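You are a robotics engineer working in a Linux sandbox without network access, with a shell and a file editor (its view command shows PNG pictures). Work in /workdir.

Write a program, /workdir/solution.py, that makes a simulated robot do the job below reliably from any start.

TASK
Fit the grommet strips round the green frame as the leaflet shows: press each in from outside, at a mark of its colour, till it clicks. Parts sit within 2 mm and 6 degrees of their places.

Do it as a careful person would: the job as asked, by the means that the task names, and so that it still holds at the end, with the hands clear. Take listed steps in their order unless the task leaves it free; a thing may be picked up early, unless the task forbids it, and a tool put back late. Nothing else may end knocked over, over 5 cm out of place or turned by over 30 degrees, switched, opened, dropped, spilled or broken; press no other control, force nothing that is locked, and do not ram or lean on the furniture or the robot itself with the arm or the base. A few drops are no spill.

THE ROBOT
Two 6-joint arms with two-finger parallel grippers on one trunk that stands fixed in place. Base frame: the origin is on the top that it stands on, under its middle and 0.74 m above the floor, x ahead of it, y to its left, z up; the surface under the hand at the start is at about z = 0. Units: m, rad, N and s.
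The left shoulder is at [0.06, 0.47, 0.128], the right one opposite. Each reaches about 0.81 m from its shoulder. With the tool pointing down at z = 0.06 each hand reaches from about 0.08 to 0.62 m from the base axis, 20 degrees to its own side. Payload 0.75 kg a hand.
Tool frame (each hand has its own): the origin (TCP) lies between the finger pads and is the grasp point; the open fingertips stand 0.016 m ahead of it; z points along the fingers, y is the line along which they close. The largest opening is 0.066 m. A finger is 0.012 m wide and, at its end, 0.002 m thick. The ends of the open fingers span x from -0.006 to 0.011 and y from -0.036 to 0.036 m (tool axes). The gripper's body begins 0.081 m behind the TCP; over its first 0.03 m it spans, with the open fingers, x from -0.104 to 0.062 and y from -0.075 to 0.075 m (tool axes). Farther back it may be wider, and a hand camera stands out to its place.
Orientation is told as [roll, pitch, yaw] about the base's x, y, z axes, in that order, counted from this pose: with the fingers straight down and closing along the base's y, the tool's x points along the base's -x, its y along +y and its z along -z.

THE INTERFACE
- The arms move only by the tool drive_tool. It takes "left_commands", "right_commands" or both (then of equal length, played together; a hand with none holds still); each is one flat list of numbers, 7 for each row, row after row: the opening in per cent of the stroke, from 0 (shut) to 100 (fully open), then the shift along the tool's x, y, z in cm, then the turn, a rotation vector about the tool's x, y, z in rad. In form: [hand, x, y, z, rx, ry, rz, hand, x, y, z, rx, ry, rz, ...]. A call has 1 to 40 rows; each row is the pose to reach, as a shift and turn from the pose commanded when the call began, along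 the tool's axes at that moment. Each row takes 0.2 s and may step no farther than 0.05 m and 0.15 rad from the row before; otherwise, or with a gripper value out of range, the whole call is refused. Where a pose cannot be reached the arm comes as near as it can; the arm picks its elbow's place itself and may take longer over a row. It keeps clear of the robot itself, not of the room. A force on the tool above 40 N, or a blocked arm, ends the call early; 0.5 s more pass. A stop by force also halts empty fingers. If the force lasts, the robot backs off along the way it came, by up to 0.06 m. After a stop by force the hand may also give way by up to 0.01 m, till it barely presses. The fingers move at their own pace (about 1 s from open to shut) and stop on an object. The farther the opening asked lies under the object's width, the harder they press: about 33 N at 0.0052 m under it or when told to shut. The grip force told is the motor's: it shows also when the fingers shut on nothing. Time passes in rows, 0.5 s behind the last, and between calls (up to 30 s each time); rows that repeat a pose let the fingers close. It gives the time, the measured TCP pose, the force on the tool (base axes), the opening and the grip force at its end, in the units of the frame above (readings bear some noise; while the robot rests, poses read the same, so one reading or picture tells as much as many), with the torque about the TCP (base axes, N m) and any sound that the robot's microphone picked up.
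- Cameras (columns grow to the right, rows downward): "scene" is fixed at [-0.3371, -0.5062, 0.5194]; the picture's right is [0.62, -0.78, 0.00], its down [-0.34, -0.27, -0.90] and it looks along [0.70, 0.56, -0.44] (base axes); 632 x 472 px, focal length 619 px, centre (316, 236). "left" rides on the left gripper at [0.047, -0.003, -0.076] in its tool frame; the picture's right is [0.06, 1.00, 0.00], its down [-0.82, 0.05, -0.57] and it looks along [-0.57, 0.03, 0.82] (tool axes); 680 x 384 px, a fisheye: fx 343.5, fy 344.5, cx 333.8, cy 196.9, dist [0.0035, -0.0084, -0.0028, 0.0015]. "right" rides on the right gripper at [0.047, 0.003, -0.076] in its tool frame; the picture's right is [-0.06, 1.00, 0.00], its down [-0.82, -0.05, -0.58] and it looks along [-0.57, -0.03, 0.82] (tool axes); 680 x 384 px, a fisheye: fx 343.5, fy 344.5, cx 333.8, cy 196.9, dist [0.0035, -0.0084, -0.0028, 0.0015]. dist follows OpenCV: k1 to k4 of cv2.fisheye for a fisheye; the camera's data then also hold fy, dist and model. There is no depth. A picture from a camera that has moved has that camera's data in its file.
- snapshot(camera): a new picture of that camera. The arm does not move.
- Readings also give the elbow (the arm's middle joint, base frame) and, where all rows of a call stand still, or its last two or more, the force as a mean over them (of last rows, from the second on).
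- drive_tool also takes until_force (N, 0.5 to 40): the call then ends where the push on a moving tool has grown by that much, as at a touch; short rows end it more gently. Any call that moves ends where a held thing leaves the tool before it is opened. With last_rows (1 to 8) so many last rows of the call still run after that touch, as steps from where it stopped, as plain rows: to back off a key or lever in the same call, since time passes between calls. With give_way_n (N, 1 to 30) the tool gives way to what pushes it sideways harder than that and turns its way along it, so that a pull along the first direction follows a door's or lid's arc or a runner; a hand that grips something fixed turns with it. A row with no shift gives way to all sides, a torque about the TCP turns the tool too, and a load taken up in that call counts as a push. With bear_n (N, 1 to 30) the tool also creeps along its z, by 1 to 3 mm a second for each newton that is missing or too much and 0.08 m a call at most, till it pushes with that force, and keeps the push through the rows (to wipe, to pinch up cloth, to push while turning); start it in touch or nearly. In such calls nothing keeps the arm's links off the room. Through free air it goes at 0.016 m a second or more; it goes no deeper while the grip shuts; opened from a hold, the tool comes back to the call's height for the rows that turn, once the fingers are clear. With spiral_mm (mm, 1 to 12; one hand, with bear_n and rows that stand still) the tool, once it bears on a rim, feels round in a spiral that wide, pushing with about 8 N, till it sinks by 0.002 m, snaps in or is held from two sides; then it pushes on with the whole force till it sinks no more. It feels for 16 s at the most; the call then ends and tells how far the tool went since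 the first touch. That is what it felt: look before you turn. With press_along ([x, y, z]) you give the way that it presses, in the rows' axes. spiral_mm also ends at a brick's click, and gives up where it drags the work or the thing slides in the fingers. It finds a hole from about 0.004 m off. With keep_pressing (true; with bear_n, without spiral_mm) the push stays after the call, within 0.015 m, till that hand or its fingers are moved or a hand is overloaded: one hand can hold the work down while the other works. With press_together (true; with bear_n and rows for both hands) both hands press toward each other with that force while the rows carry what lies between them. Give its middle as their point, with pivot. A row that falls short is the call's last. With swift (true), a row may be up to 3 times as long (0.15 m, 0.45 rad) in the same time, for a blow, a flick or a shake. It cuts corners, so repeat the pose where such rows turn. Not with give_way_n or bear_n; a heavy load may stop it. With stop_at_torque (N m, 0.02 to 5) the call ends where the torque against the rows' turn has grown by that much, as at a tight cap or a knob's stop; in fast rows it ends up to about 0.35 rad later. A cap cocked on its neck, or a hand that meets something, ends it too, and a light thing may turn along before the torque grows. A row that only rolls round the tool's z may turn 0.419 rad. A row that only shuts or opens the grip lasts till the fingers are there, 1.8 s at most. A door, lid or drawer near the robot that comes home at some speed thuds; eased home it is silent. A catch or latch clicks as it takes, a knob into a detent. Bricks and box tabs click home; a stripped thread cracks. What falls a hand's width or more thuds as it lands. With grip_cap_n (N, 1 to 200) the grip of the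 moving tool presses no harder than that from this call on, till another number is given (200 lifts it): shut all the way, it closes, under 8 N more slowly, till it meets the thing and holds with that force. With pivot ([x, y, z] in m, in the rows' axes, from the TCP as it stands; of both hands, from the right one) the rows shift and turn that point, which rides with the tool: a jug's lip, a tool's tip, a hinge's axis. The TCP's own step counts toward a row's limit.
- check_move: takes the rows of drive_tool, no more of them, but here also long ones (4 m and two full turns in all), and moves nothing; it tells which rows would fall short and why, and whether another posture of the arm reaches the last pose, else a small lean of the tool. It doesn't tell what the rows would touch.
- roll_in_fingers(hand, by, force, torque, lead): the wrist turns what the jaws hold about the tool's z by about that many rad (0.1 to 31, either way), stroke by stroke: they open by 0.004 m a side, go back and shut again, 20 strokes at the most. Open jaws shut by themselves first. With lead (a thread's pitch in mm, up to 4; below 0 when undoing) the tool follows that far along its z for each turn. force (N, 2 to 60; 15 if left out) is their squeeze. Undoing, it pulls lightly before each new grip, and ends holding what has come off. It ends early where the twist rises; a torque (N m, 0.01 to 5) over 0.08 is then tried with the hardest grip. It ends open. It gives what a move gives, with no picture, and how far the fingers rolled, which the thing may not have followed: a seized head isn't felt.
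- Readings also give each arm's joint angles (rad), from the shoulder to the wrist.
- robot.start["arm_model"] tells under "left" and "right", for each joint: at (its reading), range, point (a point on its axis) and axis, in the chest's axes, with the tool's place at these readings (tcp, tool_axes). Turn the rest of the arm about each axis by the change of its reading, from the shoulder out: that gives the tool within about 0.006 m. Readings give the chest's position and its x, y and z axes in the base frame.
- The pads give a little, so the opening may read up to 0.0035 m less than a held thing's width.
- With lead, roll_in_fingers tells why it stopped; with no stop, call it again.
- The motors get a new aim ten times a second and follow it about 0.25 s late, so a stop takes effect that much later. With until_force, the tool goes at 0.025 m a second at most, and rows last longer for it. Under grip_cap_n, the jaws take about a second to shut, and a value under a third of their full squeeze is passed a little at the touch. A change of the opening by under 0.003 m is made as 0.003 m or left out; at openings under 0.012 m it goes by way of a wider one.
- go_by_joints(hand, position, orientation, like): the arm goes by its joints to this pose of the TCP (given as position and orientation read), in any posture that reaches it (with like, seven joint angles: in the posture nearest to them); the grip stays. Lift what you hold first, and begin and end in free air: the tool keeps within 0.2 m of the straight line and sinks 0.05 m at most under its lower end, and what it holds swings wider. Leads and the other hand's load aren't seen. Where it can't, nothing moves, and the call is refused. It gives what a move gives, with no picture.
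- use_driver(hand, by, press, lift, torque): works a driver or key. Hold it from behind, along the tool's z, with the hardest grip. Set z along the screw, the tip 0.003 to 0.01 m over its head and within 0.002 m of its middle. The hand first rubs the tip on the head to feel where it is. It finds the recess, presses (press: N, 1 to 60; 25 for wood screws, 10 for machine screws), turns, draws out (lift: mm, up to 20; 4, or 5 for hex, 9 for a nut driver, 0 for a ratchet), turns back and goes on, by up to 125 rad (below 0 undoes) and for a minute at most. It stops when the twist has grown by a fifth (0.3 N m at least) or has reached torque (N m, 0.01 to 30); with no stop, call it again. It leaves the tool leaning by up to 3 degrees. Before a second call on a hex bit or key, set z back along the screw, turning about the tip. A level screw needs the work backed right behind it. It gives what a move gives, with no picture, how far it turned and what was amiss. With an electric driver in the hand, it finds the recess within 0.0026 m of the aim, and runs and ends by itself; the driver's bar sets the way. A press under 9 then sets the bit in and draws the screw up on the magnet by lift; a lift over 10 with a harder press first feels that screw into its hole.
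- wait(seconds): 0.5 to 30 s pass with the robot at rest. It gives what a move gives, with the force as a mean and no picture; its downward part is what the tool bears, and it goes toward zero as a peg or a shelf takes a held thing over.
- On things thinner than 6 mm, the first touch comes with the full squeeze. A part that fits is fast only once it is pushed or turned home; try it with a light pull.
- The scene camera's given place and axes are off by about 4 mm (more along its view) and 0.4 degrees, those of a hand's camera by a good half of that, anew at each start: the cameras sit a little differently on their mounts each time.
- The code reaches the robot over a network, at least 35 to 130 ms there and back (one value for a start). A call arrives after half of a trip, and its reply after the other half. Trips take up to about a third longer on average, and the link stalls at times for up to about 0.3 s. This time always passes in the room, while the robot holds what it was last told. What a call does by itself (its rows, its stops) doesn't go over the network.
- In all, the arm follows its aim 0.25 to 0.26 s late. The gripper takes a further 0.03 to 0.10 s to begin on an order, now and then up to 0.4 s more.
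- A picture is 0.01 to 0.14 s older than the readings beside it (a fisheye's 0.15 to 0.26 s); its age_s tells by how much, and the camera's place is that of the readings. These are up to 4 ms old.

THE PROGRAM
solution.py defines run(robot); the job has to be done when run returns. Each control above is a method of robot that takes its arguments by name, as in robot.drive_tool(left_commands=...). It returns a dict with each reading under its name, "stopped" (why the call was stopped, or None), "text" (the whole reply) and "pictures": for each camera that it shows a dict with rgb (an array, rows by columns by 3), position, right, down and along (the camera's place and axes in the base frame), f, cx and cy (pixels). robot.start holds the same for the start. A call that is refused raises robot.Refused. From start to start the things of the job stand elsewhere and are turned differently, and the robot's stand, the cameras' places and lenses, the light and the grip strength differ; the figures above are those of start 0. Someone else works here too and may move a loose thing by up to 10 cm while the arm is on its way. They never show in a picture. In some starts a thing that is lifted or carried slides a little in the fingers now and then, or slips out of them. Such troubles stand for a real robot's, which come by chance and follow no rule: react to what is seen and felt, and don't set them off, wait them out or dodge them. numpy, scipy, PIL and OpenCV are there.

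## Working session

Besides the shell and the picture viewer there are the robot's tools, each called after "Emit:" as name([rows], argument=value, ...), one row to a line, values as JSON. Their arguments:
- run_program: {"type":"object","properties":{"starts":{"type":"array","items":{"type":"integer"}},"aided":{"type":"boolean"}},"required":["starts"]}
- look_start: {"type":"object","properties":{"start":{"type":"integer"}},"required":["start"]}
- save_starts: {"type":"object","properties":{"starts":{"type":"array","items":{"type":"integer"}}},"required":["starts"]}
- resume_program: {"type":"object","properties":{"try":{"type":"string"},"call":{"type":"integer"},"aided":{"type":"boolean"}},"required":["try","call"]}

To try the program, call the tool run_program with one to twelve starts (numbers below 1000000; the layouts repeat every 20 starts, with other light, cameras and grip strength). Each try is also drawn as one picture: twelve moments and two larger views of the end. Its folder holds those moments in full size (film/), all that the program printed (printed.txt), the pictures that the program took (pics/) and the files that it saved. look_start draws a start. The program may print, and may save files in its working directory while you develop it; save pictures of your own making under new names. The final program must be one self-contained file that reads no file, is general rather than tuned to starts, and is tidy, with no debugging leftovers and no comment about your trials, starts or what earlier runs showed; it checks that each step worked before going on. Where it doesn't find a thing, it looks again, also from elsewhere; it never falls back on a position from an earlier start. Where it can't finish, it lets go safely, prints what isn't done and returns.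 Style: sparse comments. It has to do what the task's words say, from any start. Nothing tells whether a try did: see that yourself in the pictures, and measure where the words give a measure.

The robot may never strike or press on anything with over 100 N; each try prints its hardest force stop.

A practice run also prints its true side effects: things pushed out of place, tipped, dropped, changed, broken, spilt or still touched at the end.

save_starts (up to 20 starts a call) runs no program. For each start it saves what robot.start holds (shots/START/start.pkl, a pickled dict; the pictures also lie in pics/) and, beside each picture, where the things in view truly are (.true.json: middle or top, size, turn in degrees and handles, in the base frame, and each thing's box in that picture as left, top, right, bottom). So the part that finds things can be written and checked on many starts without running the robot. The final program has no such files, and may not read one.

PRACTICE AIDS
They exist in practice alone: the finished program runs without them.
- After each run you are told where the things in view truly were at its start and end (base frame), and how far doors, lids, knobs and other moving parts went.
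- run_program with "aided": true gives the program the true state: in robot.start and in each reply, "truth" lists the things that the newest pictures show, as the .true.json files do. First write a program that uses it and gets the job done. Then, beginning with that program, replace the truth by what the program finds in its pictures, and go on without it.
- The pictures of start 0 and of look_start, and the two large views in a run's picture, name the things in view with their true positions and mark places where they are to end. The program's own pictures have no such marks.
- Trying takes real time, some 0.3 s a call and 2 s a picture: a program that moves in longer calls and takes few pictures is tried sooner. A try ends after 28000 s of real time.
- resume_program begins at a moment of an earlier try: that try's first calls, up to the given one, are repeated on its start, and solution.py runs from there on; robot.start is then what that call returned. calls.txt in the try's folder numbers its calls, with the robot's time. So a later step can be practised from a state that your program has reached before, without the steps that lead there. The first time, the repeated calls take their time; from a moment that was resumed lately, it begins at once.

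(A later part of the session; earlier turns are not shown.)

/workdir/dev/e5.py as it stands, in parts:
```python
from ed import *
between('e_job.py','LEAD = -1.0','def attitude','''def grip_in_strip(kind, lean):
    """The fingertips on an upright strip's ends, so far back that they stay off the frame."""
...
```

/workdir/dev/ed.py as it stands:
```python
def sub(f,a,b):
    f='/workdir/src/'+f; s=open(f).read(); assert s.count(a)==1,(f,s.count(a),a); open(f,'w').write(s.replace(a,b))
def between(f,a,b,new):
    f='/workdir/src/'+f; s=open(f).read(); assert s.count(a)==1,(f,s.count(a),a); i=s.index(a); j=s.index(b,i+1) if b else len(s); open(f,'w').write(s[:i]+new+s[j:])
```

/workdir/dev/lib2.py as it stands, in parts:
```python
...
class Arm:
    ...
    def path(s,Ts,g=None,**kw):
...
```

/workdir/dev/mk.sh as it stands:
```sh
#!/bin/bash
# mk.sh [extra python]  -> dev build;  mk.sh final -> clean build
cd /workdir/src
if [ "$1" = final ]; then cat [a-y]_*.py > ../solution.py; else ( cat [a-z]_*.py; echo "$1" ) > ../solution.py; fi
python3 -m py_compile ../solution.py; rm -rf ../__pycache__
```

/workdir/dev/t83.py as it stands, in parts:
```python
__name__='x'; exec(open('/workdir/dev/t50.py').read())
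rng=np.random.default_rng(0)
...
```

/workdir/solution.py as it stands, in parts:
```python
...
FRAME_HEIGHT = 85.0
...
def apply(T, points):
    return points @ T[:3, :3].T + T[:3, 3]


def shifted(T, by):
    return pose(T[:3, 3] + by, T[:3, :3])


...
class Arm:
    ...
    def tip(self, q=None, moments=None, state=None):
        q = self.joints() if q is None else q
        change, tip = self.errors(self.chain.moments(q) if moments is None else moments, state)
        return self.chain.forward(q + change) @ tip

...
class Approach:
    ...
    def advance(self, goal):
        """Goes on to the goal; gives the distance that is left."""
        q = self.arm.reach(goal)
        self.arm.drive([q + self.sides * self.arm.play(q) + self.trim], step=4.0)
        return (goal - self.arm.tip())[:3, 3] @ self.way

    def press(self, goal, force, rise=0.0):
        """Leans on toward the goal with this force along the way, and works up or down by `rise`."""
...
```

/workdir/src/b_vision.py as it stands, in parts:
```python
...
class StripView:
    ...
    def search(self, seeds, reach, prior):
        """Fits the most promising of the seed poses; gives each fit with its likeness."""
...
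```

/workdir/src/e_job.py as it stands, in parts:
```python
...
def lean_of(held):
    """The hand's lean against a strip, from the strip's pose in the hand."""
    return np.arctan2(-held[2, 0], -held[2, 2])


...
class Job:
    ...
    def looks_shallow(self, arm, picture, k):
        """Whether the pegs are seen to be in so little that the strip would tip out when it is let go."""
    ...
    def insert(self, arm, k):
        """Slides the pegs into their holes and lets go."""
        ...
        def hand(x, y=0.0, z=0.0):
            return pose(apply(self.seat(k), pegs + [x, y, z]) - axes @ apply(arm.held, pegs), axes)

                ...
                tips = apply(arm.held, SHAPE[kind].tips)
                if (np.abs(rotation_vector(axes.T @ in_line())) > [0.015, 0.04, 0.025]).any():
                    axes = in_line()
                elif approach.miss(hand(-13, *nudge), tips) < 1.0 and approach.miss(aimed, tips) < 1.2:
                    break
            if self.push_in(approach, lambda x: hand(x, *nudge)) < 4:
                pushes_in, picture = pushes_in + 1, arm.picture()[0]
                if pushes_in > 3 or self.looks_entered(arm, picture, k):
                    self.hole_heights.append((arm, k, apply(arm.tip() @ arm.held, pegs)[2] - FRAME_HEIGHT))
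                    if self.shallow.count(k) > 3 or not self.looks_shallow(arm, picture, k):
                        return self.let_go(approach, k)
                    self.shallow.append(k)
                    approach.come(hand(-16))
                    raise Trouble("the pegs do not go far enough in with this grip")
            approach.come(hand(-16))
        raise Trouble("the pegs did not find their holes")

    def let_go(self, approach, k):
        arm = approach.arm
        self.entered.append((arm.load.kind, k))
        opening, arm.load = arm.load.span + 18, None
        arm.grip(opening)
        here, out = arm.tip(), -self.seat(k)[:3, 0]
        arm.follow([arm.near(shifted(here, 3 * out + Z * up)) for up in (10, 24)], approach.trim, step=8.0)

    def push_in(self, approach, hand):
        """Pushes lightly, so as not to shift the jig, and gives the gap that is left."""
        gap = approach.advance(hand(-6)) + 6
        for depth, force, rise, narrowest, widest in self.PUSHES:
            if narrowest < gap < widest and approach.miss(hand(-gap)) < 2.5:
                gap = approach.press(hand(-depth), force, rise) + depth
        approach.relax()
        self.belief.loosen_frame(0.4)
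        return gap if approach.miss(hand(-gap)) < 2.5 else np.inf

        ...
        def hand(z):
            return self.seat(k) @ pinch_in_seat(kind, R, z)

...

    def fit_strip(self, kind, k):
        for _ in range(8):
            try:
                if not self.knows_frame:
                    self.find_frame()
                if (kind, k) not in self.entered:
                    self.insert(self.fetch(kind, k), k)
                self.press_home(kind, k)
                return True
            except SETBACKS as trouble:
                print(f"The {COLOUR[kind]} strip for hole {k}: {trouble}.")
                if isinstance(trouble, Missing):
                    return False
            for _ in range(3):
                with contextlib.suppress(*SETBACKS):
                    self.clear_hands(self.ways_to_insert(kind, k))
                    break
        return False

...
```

```bash
cd /workdir; cat > dev/t90.py <<'E'
import re,glob,sys,numpy as np
rows=[]
for d in sorted(sum([glob.glob('/workdir/runs/%s_*'%r) for r in sys.argv[1:]],[])):
    try: L=open(d+'/trace.txt').read().split('\n')
    except: continue
    cur=None
    for l in L:
        m=re.search(r'INSERT (\w+) (\S+)',l)
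        if m: side,k=m.groups()
        if 'advance' in l: cur=[]; adv=[float(x) for x in re.search(r'\[(.*?)\]',l).group(1).split()]
        m=re.search(r'press (\d) (\S+) x (\S+) \[(.*?)\]',l)
        if m and cur is not None: cur.append((int(m.group(1)),float(m.group(2)),float(m.group(3)),*[float(x) for x in m.group(4).split()]))
        m=re.search(r'PUSH gap (\S+) lead (\S+) lean (\S+)',l)
        if m: rows.append((d[-12:],side,k,float(m.group(1)),float(m.group(3)),adv,cur))
for lo,hi in ((-1,-.1),(-.1,.1),(.1,.25),(.25,.33),(.33,.4),(.4,.47),(.47,.7)):
    R=[r for r in rows if lo<=r[4]<hi and r[6][0][0]==2]
    if not R: continue
    x=np.array([r[6][0][2] for r in R]); z=np.array([r[6][0][4]-r[5][2] for r in R]); zf=np.array([r[6][-1][4] for r in R]); g=np.array([r[3] for r in R])
    print(lo,hi,len(R),'of',sum(lo<=r[4]<hi for r in rows),'x',np.percentile(x,[10,50,90]).round(1),'rise',np.percentile(z,[10,50,90]).round(1),'zfinal',np.percentile(zf,[10,50,90]).round(1),'gap>3',(g>3).sum())
for r in rows:
    if r[4]>.4 or (r[3]>3): print(r[0],r[1][0],r[2],r[3],r[4],np.round(r[5],1),' '.join('%d/%.1f:%.1f,%.1f'%(c[0],c[1],c[2],c[4]) for c in r[6]))
E
python3 dev/t90.py 043 044 046 047
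```

```text
-1 -0.1 102 of 268 x [-2.6 -2.2 -1.4] rise [-0.4 -0.1  0.3] zfinal [-0.2  0.3  0.8] gap>3 1
-0.1 0.1 5 of 23 x [-3.  -2.8 -1.9] rise [0.  0.1 0.3] zfinal [0.1 0.7 1.3] gap>3 1
0.1 0.25 8 of 11 x [-2.2 -1.8 -1.5] rise [-0.2  0.2  0.7] zfinal [0.8 1.  1.4] gap>3 0
0.25 0.33 21 of 32 x [-3.6 -2.5 -1.6] rise [-0.2  0.2  0.6] zfinal [-0.   0.5  1. ] gap>3 6
0.33 0.4 2 of 7 x [-1.9 -1.4 -0.9] rise [-0.2 -0.1 -0.1] zfinal [0.6 0.6 0.7] gap>3 0
0.4 0.47 2 of 7 x [-5.3 -3.5 -1.6] rise [-0.2  0.4  1. ] zfinal [0.6 1.7 2.9] gap>3 1
0.47 0.7 4 of 6 x [-5.4 -4.8 -3.5] rise [1.4 1.6 2.3] zfinal [1.5 2.5 3. ] gap>3 4
/043_start51 r -23 8.81 -0.15 [-3.   0.2 -0.2] 5/0.0:-8.9,-0.0 5/0.7:-8.9,0.1 5/-0.7:-8.8,0.1 0/0.0:-8.2,0.3
/043_start51 r -23 8.8 -0.15 [-2.8  0.1 -0.7] 5/0.0:-9.0,-0.8 5/0.7:-8.9,-0.7 5/-0.7:-8.8,-0.7 0/0.0:-8.5,0.2
/043_start51 l 4 10.07 -0.14 [-4.1  0.2  0.2] 0/0.0:-10.1,0.7
/043_start63 r 29 8.69 -0.15 [-3.  -0.5 -0.7] 5/0.0:-8.7,-0.8 5/0.7:-8.7,-0.7 5/-0.7:-8.7,-1.0 0/0.0:-8.4,-0.2
/043_start63 r 29 7.63 -0.15 [-1.7 -0.6 -0.3] 5/0.0:-7.6,-1.6 5/0.7:-7.6,-1.7 0/0.0:-7.8,0.1
/043_start66 l 23 inf 0.45 [-3.4 -2.   1.4] 5/0.0:-9.1,2.4 0/0.0:-9.0,2.5
/043_start66 l 23 8.17 0.45 [-2.7 -0.7  0.6] 5/0.0:-8.4,0.8 5/0.7:-8.3,0.9 5/-0.7:-8.2,1.0 0/0.0:-7.0,1.2
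/043_start68 l 17.50 10.13 0.07 [-4.1 -1.  -0. ] 0/0.0:-10.2,-0.2
/043_start68 l 4 10.1 -0.14 [-4.1  0.3 -0.7] 0/0.0:-10.1,-0.0
/043_start68 l -4 9.59 -0.15 [-3.8  1.2 -0.3] 5/0.0:-9.6,-0.2 5/0.7:-9.6,-0.2 5/-0.7:-9.6,-0.2 0/0.0:-9.5,-0.1
/043_start74 l 29 7.72 0.31 [-2.2  0.3  0.6] 5/0.0:-7.9,0.5 5/0.7:-7.8,0.5 5/-0.7:-7.7,0.5 0/0.0:-7.7,1.2
/043_start74 r -23 8.45 -0.15 [-3.7  1.1 -0.5] 5/0.0:-9.4,-0.7 5/0.7:-8.4,-0.6 5/-0.7:-8.4,-0.6 0/0.0:-7.4,0.7
/043_start74 l -17.50 10.63 -0.13 [-4.6 -2.3  0.1] 0/0.0:-10.6,0.6
/043_start77 l 29 3.35 0.31 [ 0.5 -0.1 -0.2] 2/0.0:-4.1,-0.1 5/0.0:-3.3,0.1 0/0.0:-3.6,0.6
/043_start77 l 29 3.15 0.31 [0.1 0.  0.5] 2/0.0:-3.1,0.8 0/0.0:-3.7,1.1
/043_start77 r 35 10.66 -0.16 [-4.7 -0.6 -0.5] 0/0.0:-10.7,-0.2
/043_start77 r 35 10.52 -0.16 [-4.5 -0.7 -0.8] 0/0.0:-10.4,0.2
/043_start77 r 35 10.93 -0.16 [-4.9 -0.7 -0.7] 0/0.0:-11.1,0.7
/043_start77 r 35 10.37 -0.16 [-4.4 -0.1 -0.6] 0/0.0:-10.5,-0.9
/043_start77 r 35 inf -0.16 [-5.2 -2.5 -1.2] 0/0.0:-11.1,1.6
/043_start77 l 17.50 inf 0.06 [-4.8 -3.   0.6] 0/0.0:-10.7,-1.3
/043_start77 l 17.50 10.18 0.06 [-4.2 -0.7  1.1] 0/0.0:-10.2,2.2
/043_start77 l 17.50 10.27 0.06 [-4.3 -1.   0.8] 0/0.0:-10.4,0.2
044_start140 l 23 3.4 0.29 [ 0.6  0.1 -0.2] 2/0.0:-3.4,-0.0 0/0.0:-3.4,0.8
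044_start140 l 29 3.42 0.3 [-1.2 -0.2 -0.1] 2/0.0:-3.6,-0.5 5/0.0:-3.4,-0.4 0/0.0:-3.9,0.0
044_start140 l 29 3.7 0.31 [-1.  -0.5 -0.1] 2/0.0:-3.7,0.6 5/0.0:-3.7,0.7 0/0.0:-3.5,0.5
044_start140 r 35 inf -0.15 [-3.5 -3.1 -1.3] 0/0.0:-9.5,-1.0
044_start140 l 17.50 8.6 0.07 [-3.7 -1.1  0.8] 5/0.0:-8.7,1.1 5/0.7:-8.6,1.0 5/-0.7:-8.6,1.1 0/0.0:-8.4,1.6
044_start140 l 4 3.05 -0.15 [-1.3  0.1  0.2] 5/0.0:-2.9,0.3 2/0.0:-3.0,-0.1 0/0.0:-3.0,-0.2
044_start141 r -23 8.41 -0.14 [-2.7  0.6 -0.1] 5/0.0:-8.5,-0.2 5/0.7:-8.4,-0.2 5/-0.7:-8.4,-0.1 0/0.0:-5.3,1.1
044_start142 l 8 3.09 -0.16 [-3.4 -0.3  1. ] 5/0.0:-3.1,1.1 2/0.0:-3.1,1.1 0/0.0:-3.2,1.5
044_start142 l 4 10.91 -0.15 [-4.9  1.7 -0.3] 0/0.0:-10.9,0.7
044_start142 l 4 10.52 -0.15 [-4.5  0.3 -0.3] 0/0.0:-10.5,1.2
044_start142 l 4 10.36 -0.15 [-4.4  0.4  0.1] 0/0.0:-10.5,2.2
044_start142 l 4 10.38 -0.15 [-4.4  0.  -0. ] 0/0.0:-10.2,0.8
044_start142 l 4 3.06 -0.15 [-3.5 -0.2 -0.9] 5/0.0:-3.0,-0.9 2/0.0:-3.0,-0.9 0/0.0:-3.2,1.8
044_start142 l -8 10.53 -0.14 [-4.5  0.2 -0.3] 0/0.0:-10.5,0.3
044_start143 l 23 3.15 0.06 [-0.4  0.6  0.8] 2/0.0:-3.1,1.2 0/0.0:-3.1,1.4
044_start144 l 23 7.26 0.44 [-2.1 -0.5  0.8] 5/0.0:-7.8,1.1 5/0.7:-7.6,1.3 5/-0.7:-7.3,1.5 0/0.0:-7.2,1.8
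044_start144 l 23 7.32 0.4 [-2.2 -1.   0.8] 5/0.0:-7.5,1.5 5/0.7:-7.4,1.5 5/-0.7:-7.3,1.5 0/0.0:-5.7,1.6
044_start144 l 23 7.68 0.34 [-2.1 -0.8 -0.2] 5/0.0:-8.0,0.0 5/0.7:-7.9,0.2 5/-0.7:-7.7,0.2 0/0.0:-7.6,1.5
044_start144 l 8 3.13 -0.16 [-3.7  0.1  0.1] 5/0.0:-3.0,0.6 2/0.0:-3.1,0.7 0/0.0:-3.1,1.1
044_start144 l -4 11.03 -0.17 [-5.  -0.1 -1.3] 0/0.0:-11.1,-1.4
044_start146 l 23 inf 0.45 [-0.9 -0.3  0.3] 2/0.0:-5.8,1.4 5/0.0:-5.0,2.9 0/0.0:-4.7,3.2
044_start146 l 23 1.15 0.45 [-2.2 -0.7  0.7] 5/0.0:-2.3,-0.7 2/0.0:-1.1,-0.6 0/0.0:-1.0,0.2
044_start146 r 35 8.79 -0.15 [-2.9 -1.3 -0.2] 5/0.0:-8.9,-0.2 5/0.7:-8.8,-0.1 5/-0.7:-8.8,-0.1 0/0.0:-8.5,-0.1
044_start147 r 29 10.51 -0.14 [-4.5 -1.4 -0.6] 0/0.0:-10.8,0.8
044_start147 r 29 10.66 -0.14 [-4.7 -1.  -0.4] 0/0.0:-10.6,1.8
044_start147 r 29 9.1 -0.14 [-3.4 -0.2 -1. ] 5/0.0:-9.4,-1.0 5/0.7:-9.2,-0.9 5/-0.7:-9.1,-0.9 0/0.0:-8.9,0.7
044_start147 r 29 10.4 -0.14 [-4.4 -0.7  0.7] 0/0.0:-10.9,1.1
044_start147 r 29 3.03 -0.14 [-3.6 -0.6 -0.9] 5/0.0:-2.9,-1.1 2/0.0:-3.0,-1.0 0/0.0:-3.7,0.9
044_start147 l 4 10.68 -0.15 [-4.7  0.8  0.2] 0/0.0:-11.2,0.6
044_start147 l 4 10.61 -0.15 [-4.6  0.6  0.4] 0/0.0:-10.5,1.2
044_start147 l 4 10.28 -0.15 [-4.3 -0.1 -0.6] 0/0.0:-10.2,0.9
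044_start147 l 4 11.18 -0.15 [-5.2  1.   0.1] 0/0.0:-11.1,-0.0
044_start148 l 23 10.09 0.23 [-4.1  0.   0.1] 0/0.0:-10.1,0.3
044_start148 r 35 inf -0.15 [-4.3 -2.5 -0.4] 0/0.0:-10.4,0.0
044_start148 l 12.50 8.83 -0.14 [-3.5  0.1  0.1] 5/0.0:-8.9,0.1 5/0.7:-8.9,0.1 5/-0.7:-8.8,0.1 0/0.0:-7.5,0.5
044_start149 l 23 9.16 0.29 [-3.2 -0.4  0.5] 5/0.0:-9.2,0.7 5/0.7:-9.2,0.7 5/-0.7:-9.1,0.8 0/0.0:-8.7,0.3
044_start149 l 23 8.48 0.29 [-2.6 -1.6 -0.1] 5/0.0:-8.5,-0.1 5/0.7:-8.4,-0.1 5/-0.7:-8.5,0.0 0/0.0:-9.3,1.3
044_start149 r -29 10.08 -0.14 [-4.1  0.5 -0.5] 0/0.0:-10.0,-0.6
044_start149 r -29 9.51 -0.14 [-4.   0.3 -1.1] 5/0.0:-9.8,-1.0 5/0.7:-9.7,-0.8 5/-0.7:-9.5,-0.6 0/0.0:-9.4,-0.3
044_start149 r -23 10.0 -0.14 [-4.   0.4  0. ] 0/0.0:-10.3,0.7
044_start149 l 12.50 8.77 -0.14 [-3.5 -1.1  0.3] 5/0.0:-8.9,0.1 5/0.7:-8.9,0.1 5/-0.7:-8.8,0.3 0/0.0:-5.0,0.6
044_start149 l 4 3.11 -0.14 [-1.2  0.1 -0. ] 2/0.0:-3.1,-0.1 0/0.0:-3.1,0.5
044_start149 l -4 9.52 -0.15 [-3.7  0.6  0.3] 5/0.0:-9.7,0.3 5/0.7:-9.6,0.3 5/-0.7:-9.5,0.4 0/0.0:-9.3,0.2
044_start149 l -4 8.75 -0.15 [-3.5  0.4 -0.5] 5/0.0:-9.0,-0.5 5/0.7:-8.9,-0.1 5/-0.7:-8.7,-0.0 0/0.0:-8.5,0.3
044_start150 r 35 8.7 -0.14 [-3.   0.4 -0.2] 5/0.0:-8.8,-0.3 5/0.7:-8.7,-0.2 5/-0.7:-8.7,-0.2 0/0.0:-8.5,0.2
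044_start150 r 35 inf -0.14 [-4.2 -3.2 -1.7] 0/0.0:-10.1,-0.9
044_start150 r 35 10.4 -0.14 [-4.4 -1.6 -1. ] 0/0.0:-10.3,0.6
044_start150 r 35 9.66 -0.14 [-3.8 -1.8  0.7] 5/0.0:-9.7,0.6 5/0.7:-9.7,0.6 5/-0.7:-9.6,0.6 0/0.0:-9.8,0.5
044_start150 r 35 9.5 -0.14 [-3.8 -0.7 -0.6] 5/0.0:-9.6,-0.6 5/0.7:-9.5,-0.6 5/-0.7:-9.5,-0.7 0/0.0:-9.2,1.0
044_start150 r -23 8.81 -0.14 [-2.9  1.  -0.5] 5/0.0:-8.8,-0.5 5/0.7:-8.9,-0.3 5/-0.7:-8.8,-0.4 0/0.0:-8.6,1.0
044_start150 l 17.50 3.09 -0.14 [-4.  -0.9  0.4] 5/0.0:-3.2,-0.5 2/0.0:-3.1,0.0 0/0.0:-3.0,0.1
044_start150 l 12.50 9.6 -0.14 [-4.  -0.8  1. ] 5/0.0:-9.6,0.8 5/0.7:-9.6,0.8 5/-0.7:-9.6,0.9 0/0.0:-9.5,0.9
044_start150 l 12.50 10.14 -0.14 [-4.1 -0.3  0.4] 0/0.0:-10.1,1.2
044_start150 l 12.50 10.32 -0.14 [-4.3 -1.3 -0.1] 0/0.0:-10.3,1.2
044_start151 r 35 inf -0.14 [-4.5 -3.1 -1. ] 0/0.0:-10.6,-0.7
044_start151 l 17.50 3.57 0.32 [-1.5 -0.4  0.1] 5/0.0:-3.6,-0.2 2/0.0:-3.5,0.1 5/0.0:-3.5,0.1 0/0.0:-3.8,0.1
044_start151 l -12.50 9.48 -0.14 [-3.6 -0.7 -1.3] 5/0.0:-9.5,-1.2 5/0.7:-9.5,-1.2 5/-0.7:-9.4,-1.2 0/0.0:-9.4,-0.9
044_start151 l -8 10.25 -0.14 [-4.2 -0.4 -0.5] 0/0.0:-10.2,-0.5
046_start140 l 17.50 10.8 0.06 [-4.8 -1.4  0.9] 0/0.0:-10.8,1.3
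046_start144 l 23 1.18 0.45 [-0.9  0.2  0.3] 2/0.0:-1.2,-0.1 0/0.0:-1.4,0.3
046_start146 l 23 inf 0.53 [-1.2 -0.2 -0.1] 2/0.0:-4.2,2.4 5/0.0:-3.9,2.8 0/0.0:-3.7,3.0
046_start146 l 23 inf 0.52 [-0.8 -0.1 -0.2] 2/0.0:-5.4,1.6 5/0.0:-4.0,2.5 5/-0.5:-4.0,2.6 0/0.0:-3.5,3.0
046_start146 l 23 3.21 0.52 [-0.8 -0.1  0.1] 2/0.0:-5.5,1.6 5/0.0:-3.2,2.0 0/0.0:-3.1,2.1
046_start146 l 23 3.25 0.53 [-0.6  0.2 -1.1] 2/0.0:-3.2,0.3 0/0.0:-3.3,1.2
046_start146 l 23 0.97 0.53 [-2.  -0.7  0.1] 5/0.0:-3.8,-0.8 2/0.0:-1.0,-0.8 0/0.0:-1.0,-0.2
046_start151 r 29 inf -0.15 [-1.2  0.6 -0. ] 5/0.0:-1.3,0.7 2/0.0:-1.3,0.7 0/0.0:-1.4,0.8
046_start151 r 29 inf -0.15 [-4.5  0.5  0.2] 0/0.0:-11.3,3.3
046_start151 r 29 10.41 -0.15 [-4.4  0.3  0.8] 0/0.0:-9.9,1.7
/046_start66 l 23 1.27 0.51 [-2.  -0.5  0.2] 5/0.0:-2.6,-0.9 2/0.0:-1.3,-0.3 0/0.0:-1.3,-0.2
/046_start77 l 29 3.24 0.31 [-1.1  0.   0.7] 2/0.0:-3.2,0.5 0/0.0:-3.2,1.0
```

```bash
cd /workdir; cat > /tmp/e1.py <<'E'
import sys; sys.path.insert(0,'/workdir/dev')
from ed import *
sub('e_job.py','''                    self.hole_heights.append((arm, k, apply(arm.tip() @ arm.held, pegs)[2] - FRAME_HEIGHT))
                    if self.shallow.count(k) > 3 or not self.looks_shallow(arm, picture, k):
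                        return self.let_go(approach, k)
''','''                    if self.shallow.count(k) > 3 or not self.looks_shallow(arm, picture, k):
                        self.hole_heights.append((arm, k, apply(arm.tip() @ arm.held, pegs)[2] - FRAME_HEIGHT))
                        return self.let_go(approach, k)
''')
sub('e_job.py','''        gap = approach.advance(hand(-6)) + 6
''','''        gap = approach.advance(hand(-6)) + 6
        # A hand that leans over the frame rises as the pegs rub, which would jam them.
        sink = np.interp(lean_of(approach.arm.held), (0.3, 0.5), (0, 1.3))
''')
sub('e_job.py','gap = approach.press(hand(-depth), force, rise) + depth','gap = approach.press(shifted(hand(-depth), -Z * sink), force, rise) + depth')
sub('e_job.py','''    def fit_strip(self, kind, k):
        for _ in range(8):''','''    def fit_strip(self, kind, k):
        for _ in range(12):''')
E
python3 /tmp/e1.py; dev/mk.sh "PLACES = PLACES[:1]"; tail -3 solution.py
```

```text
        print('calls', NCALL[0], 'sim', CLOCK[0], 'real %.0f cpu %.0f' % (time.time() - t0, time.process_time() - c0), 'done', sum(' DONE' in l for l in TRACE), 'troubles', sum('TROUBLE' in l for l in TRACE))
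CHECK_PUSH = False
PLACES = PLACES[:1]
```

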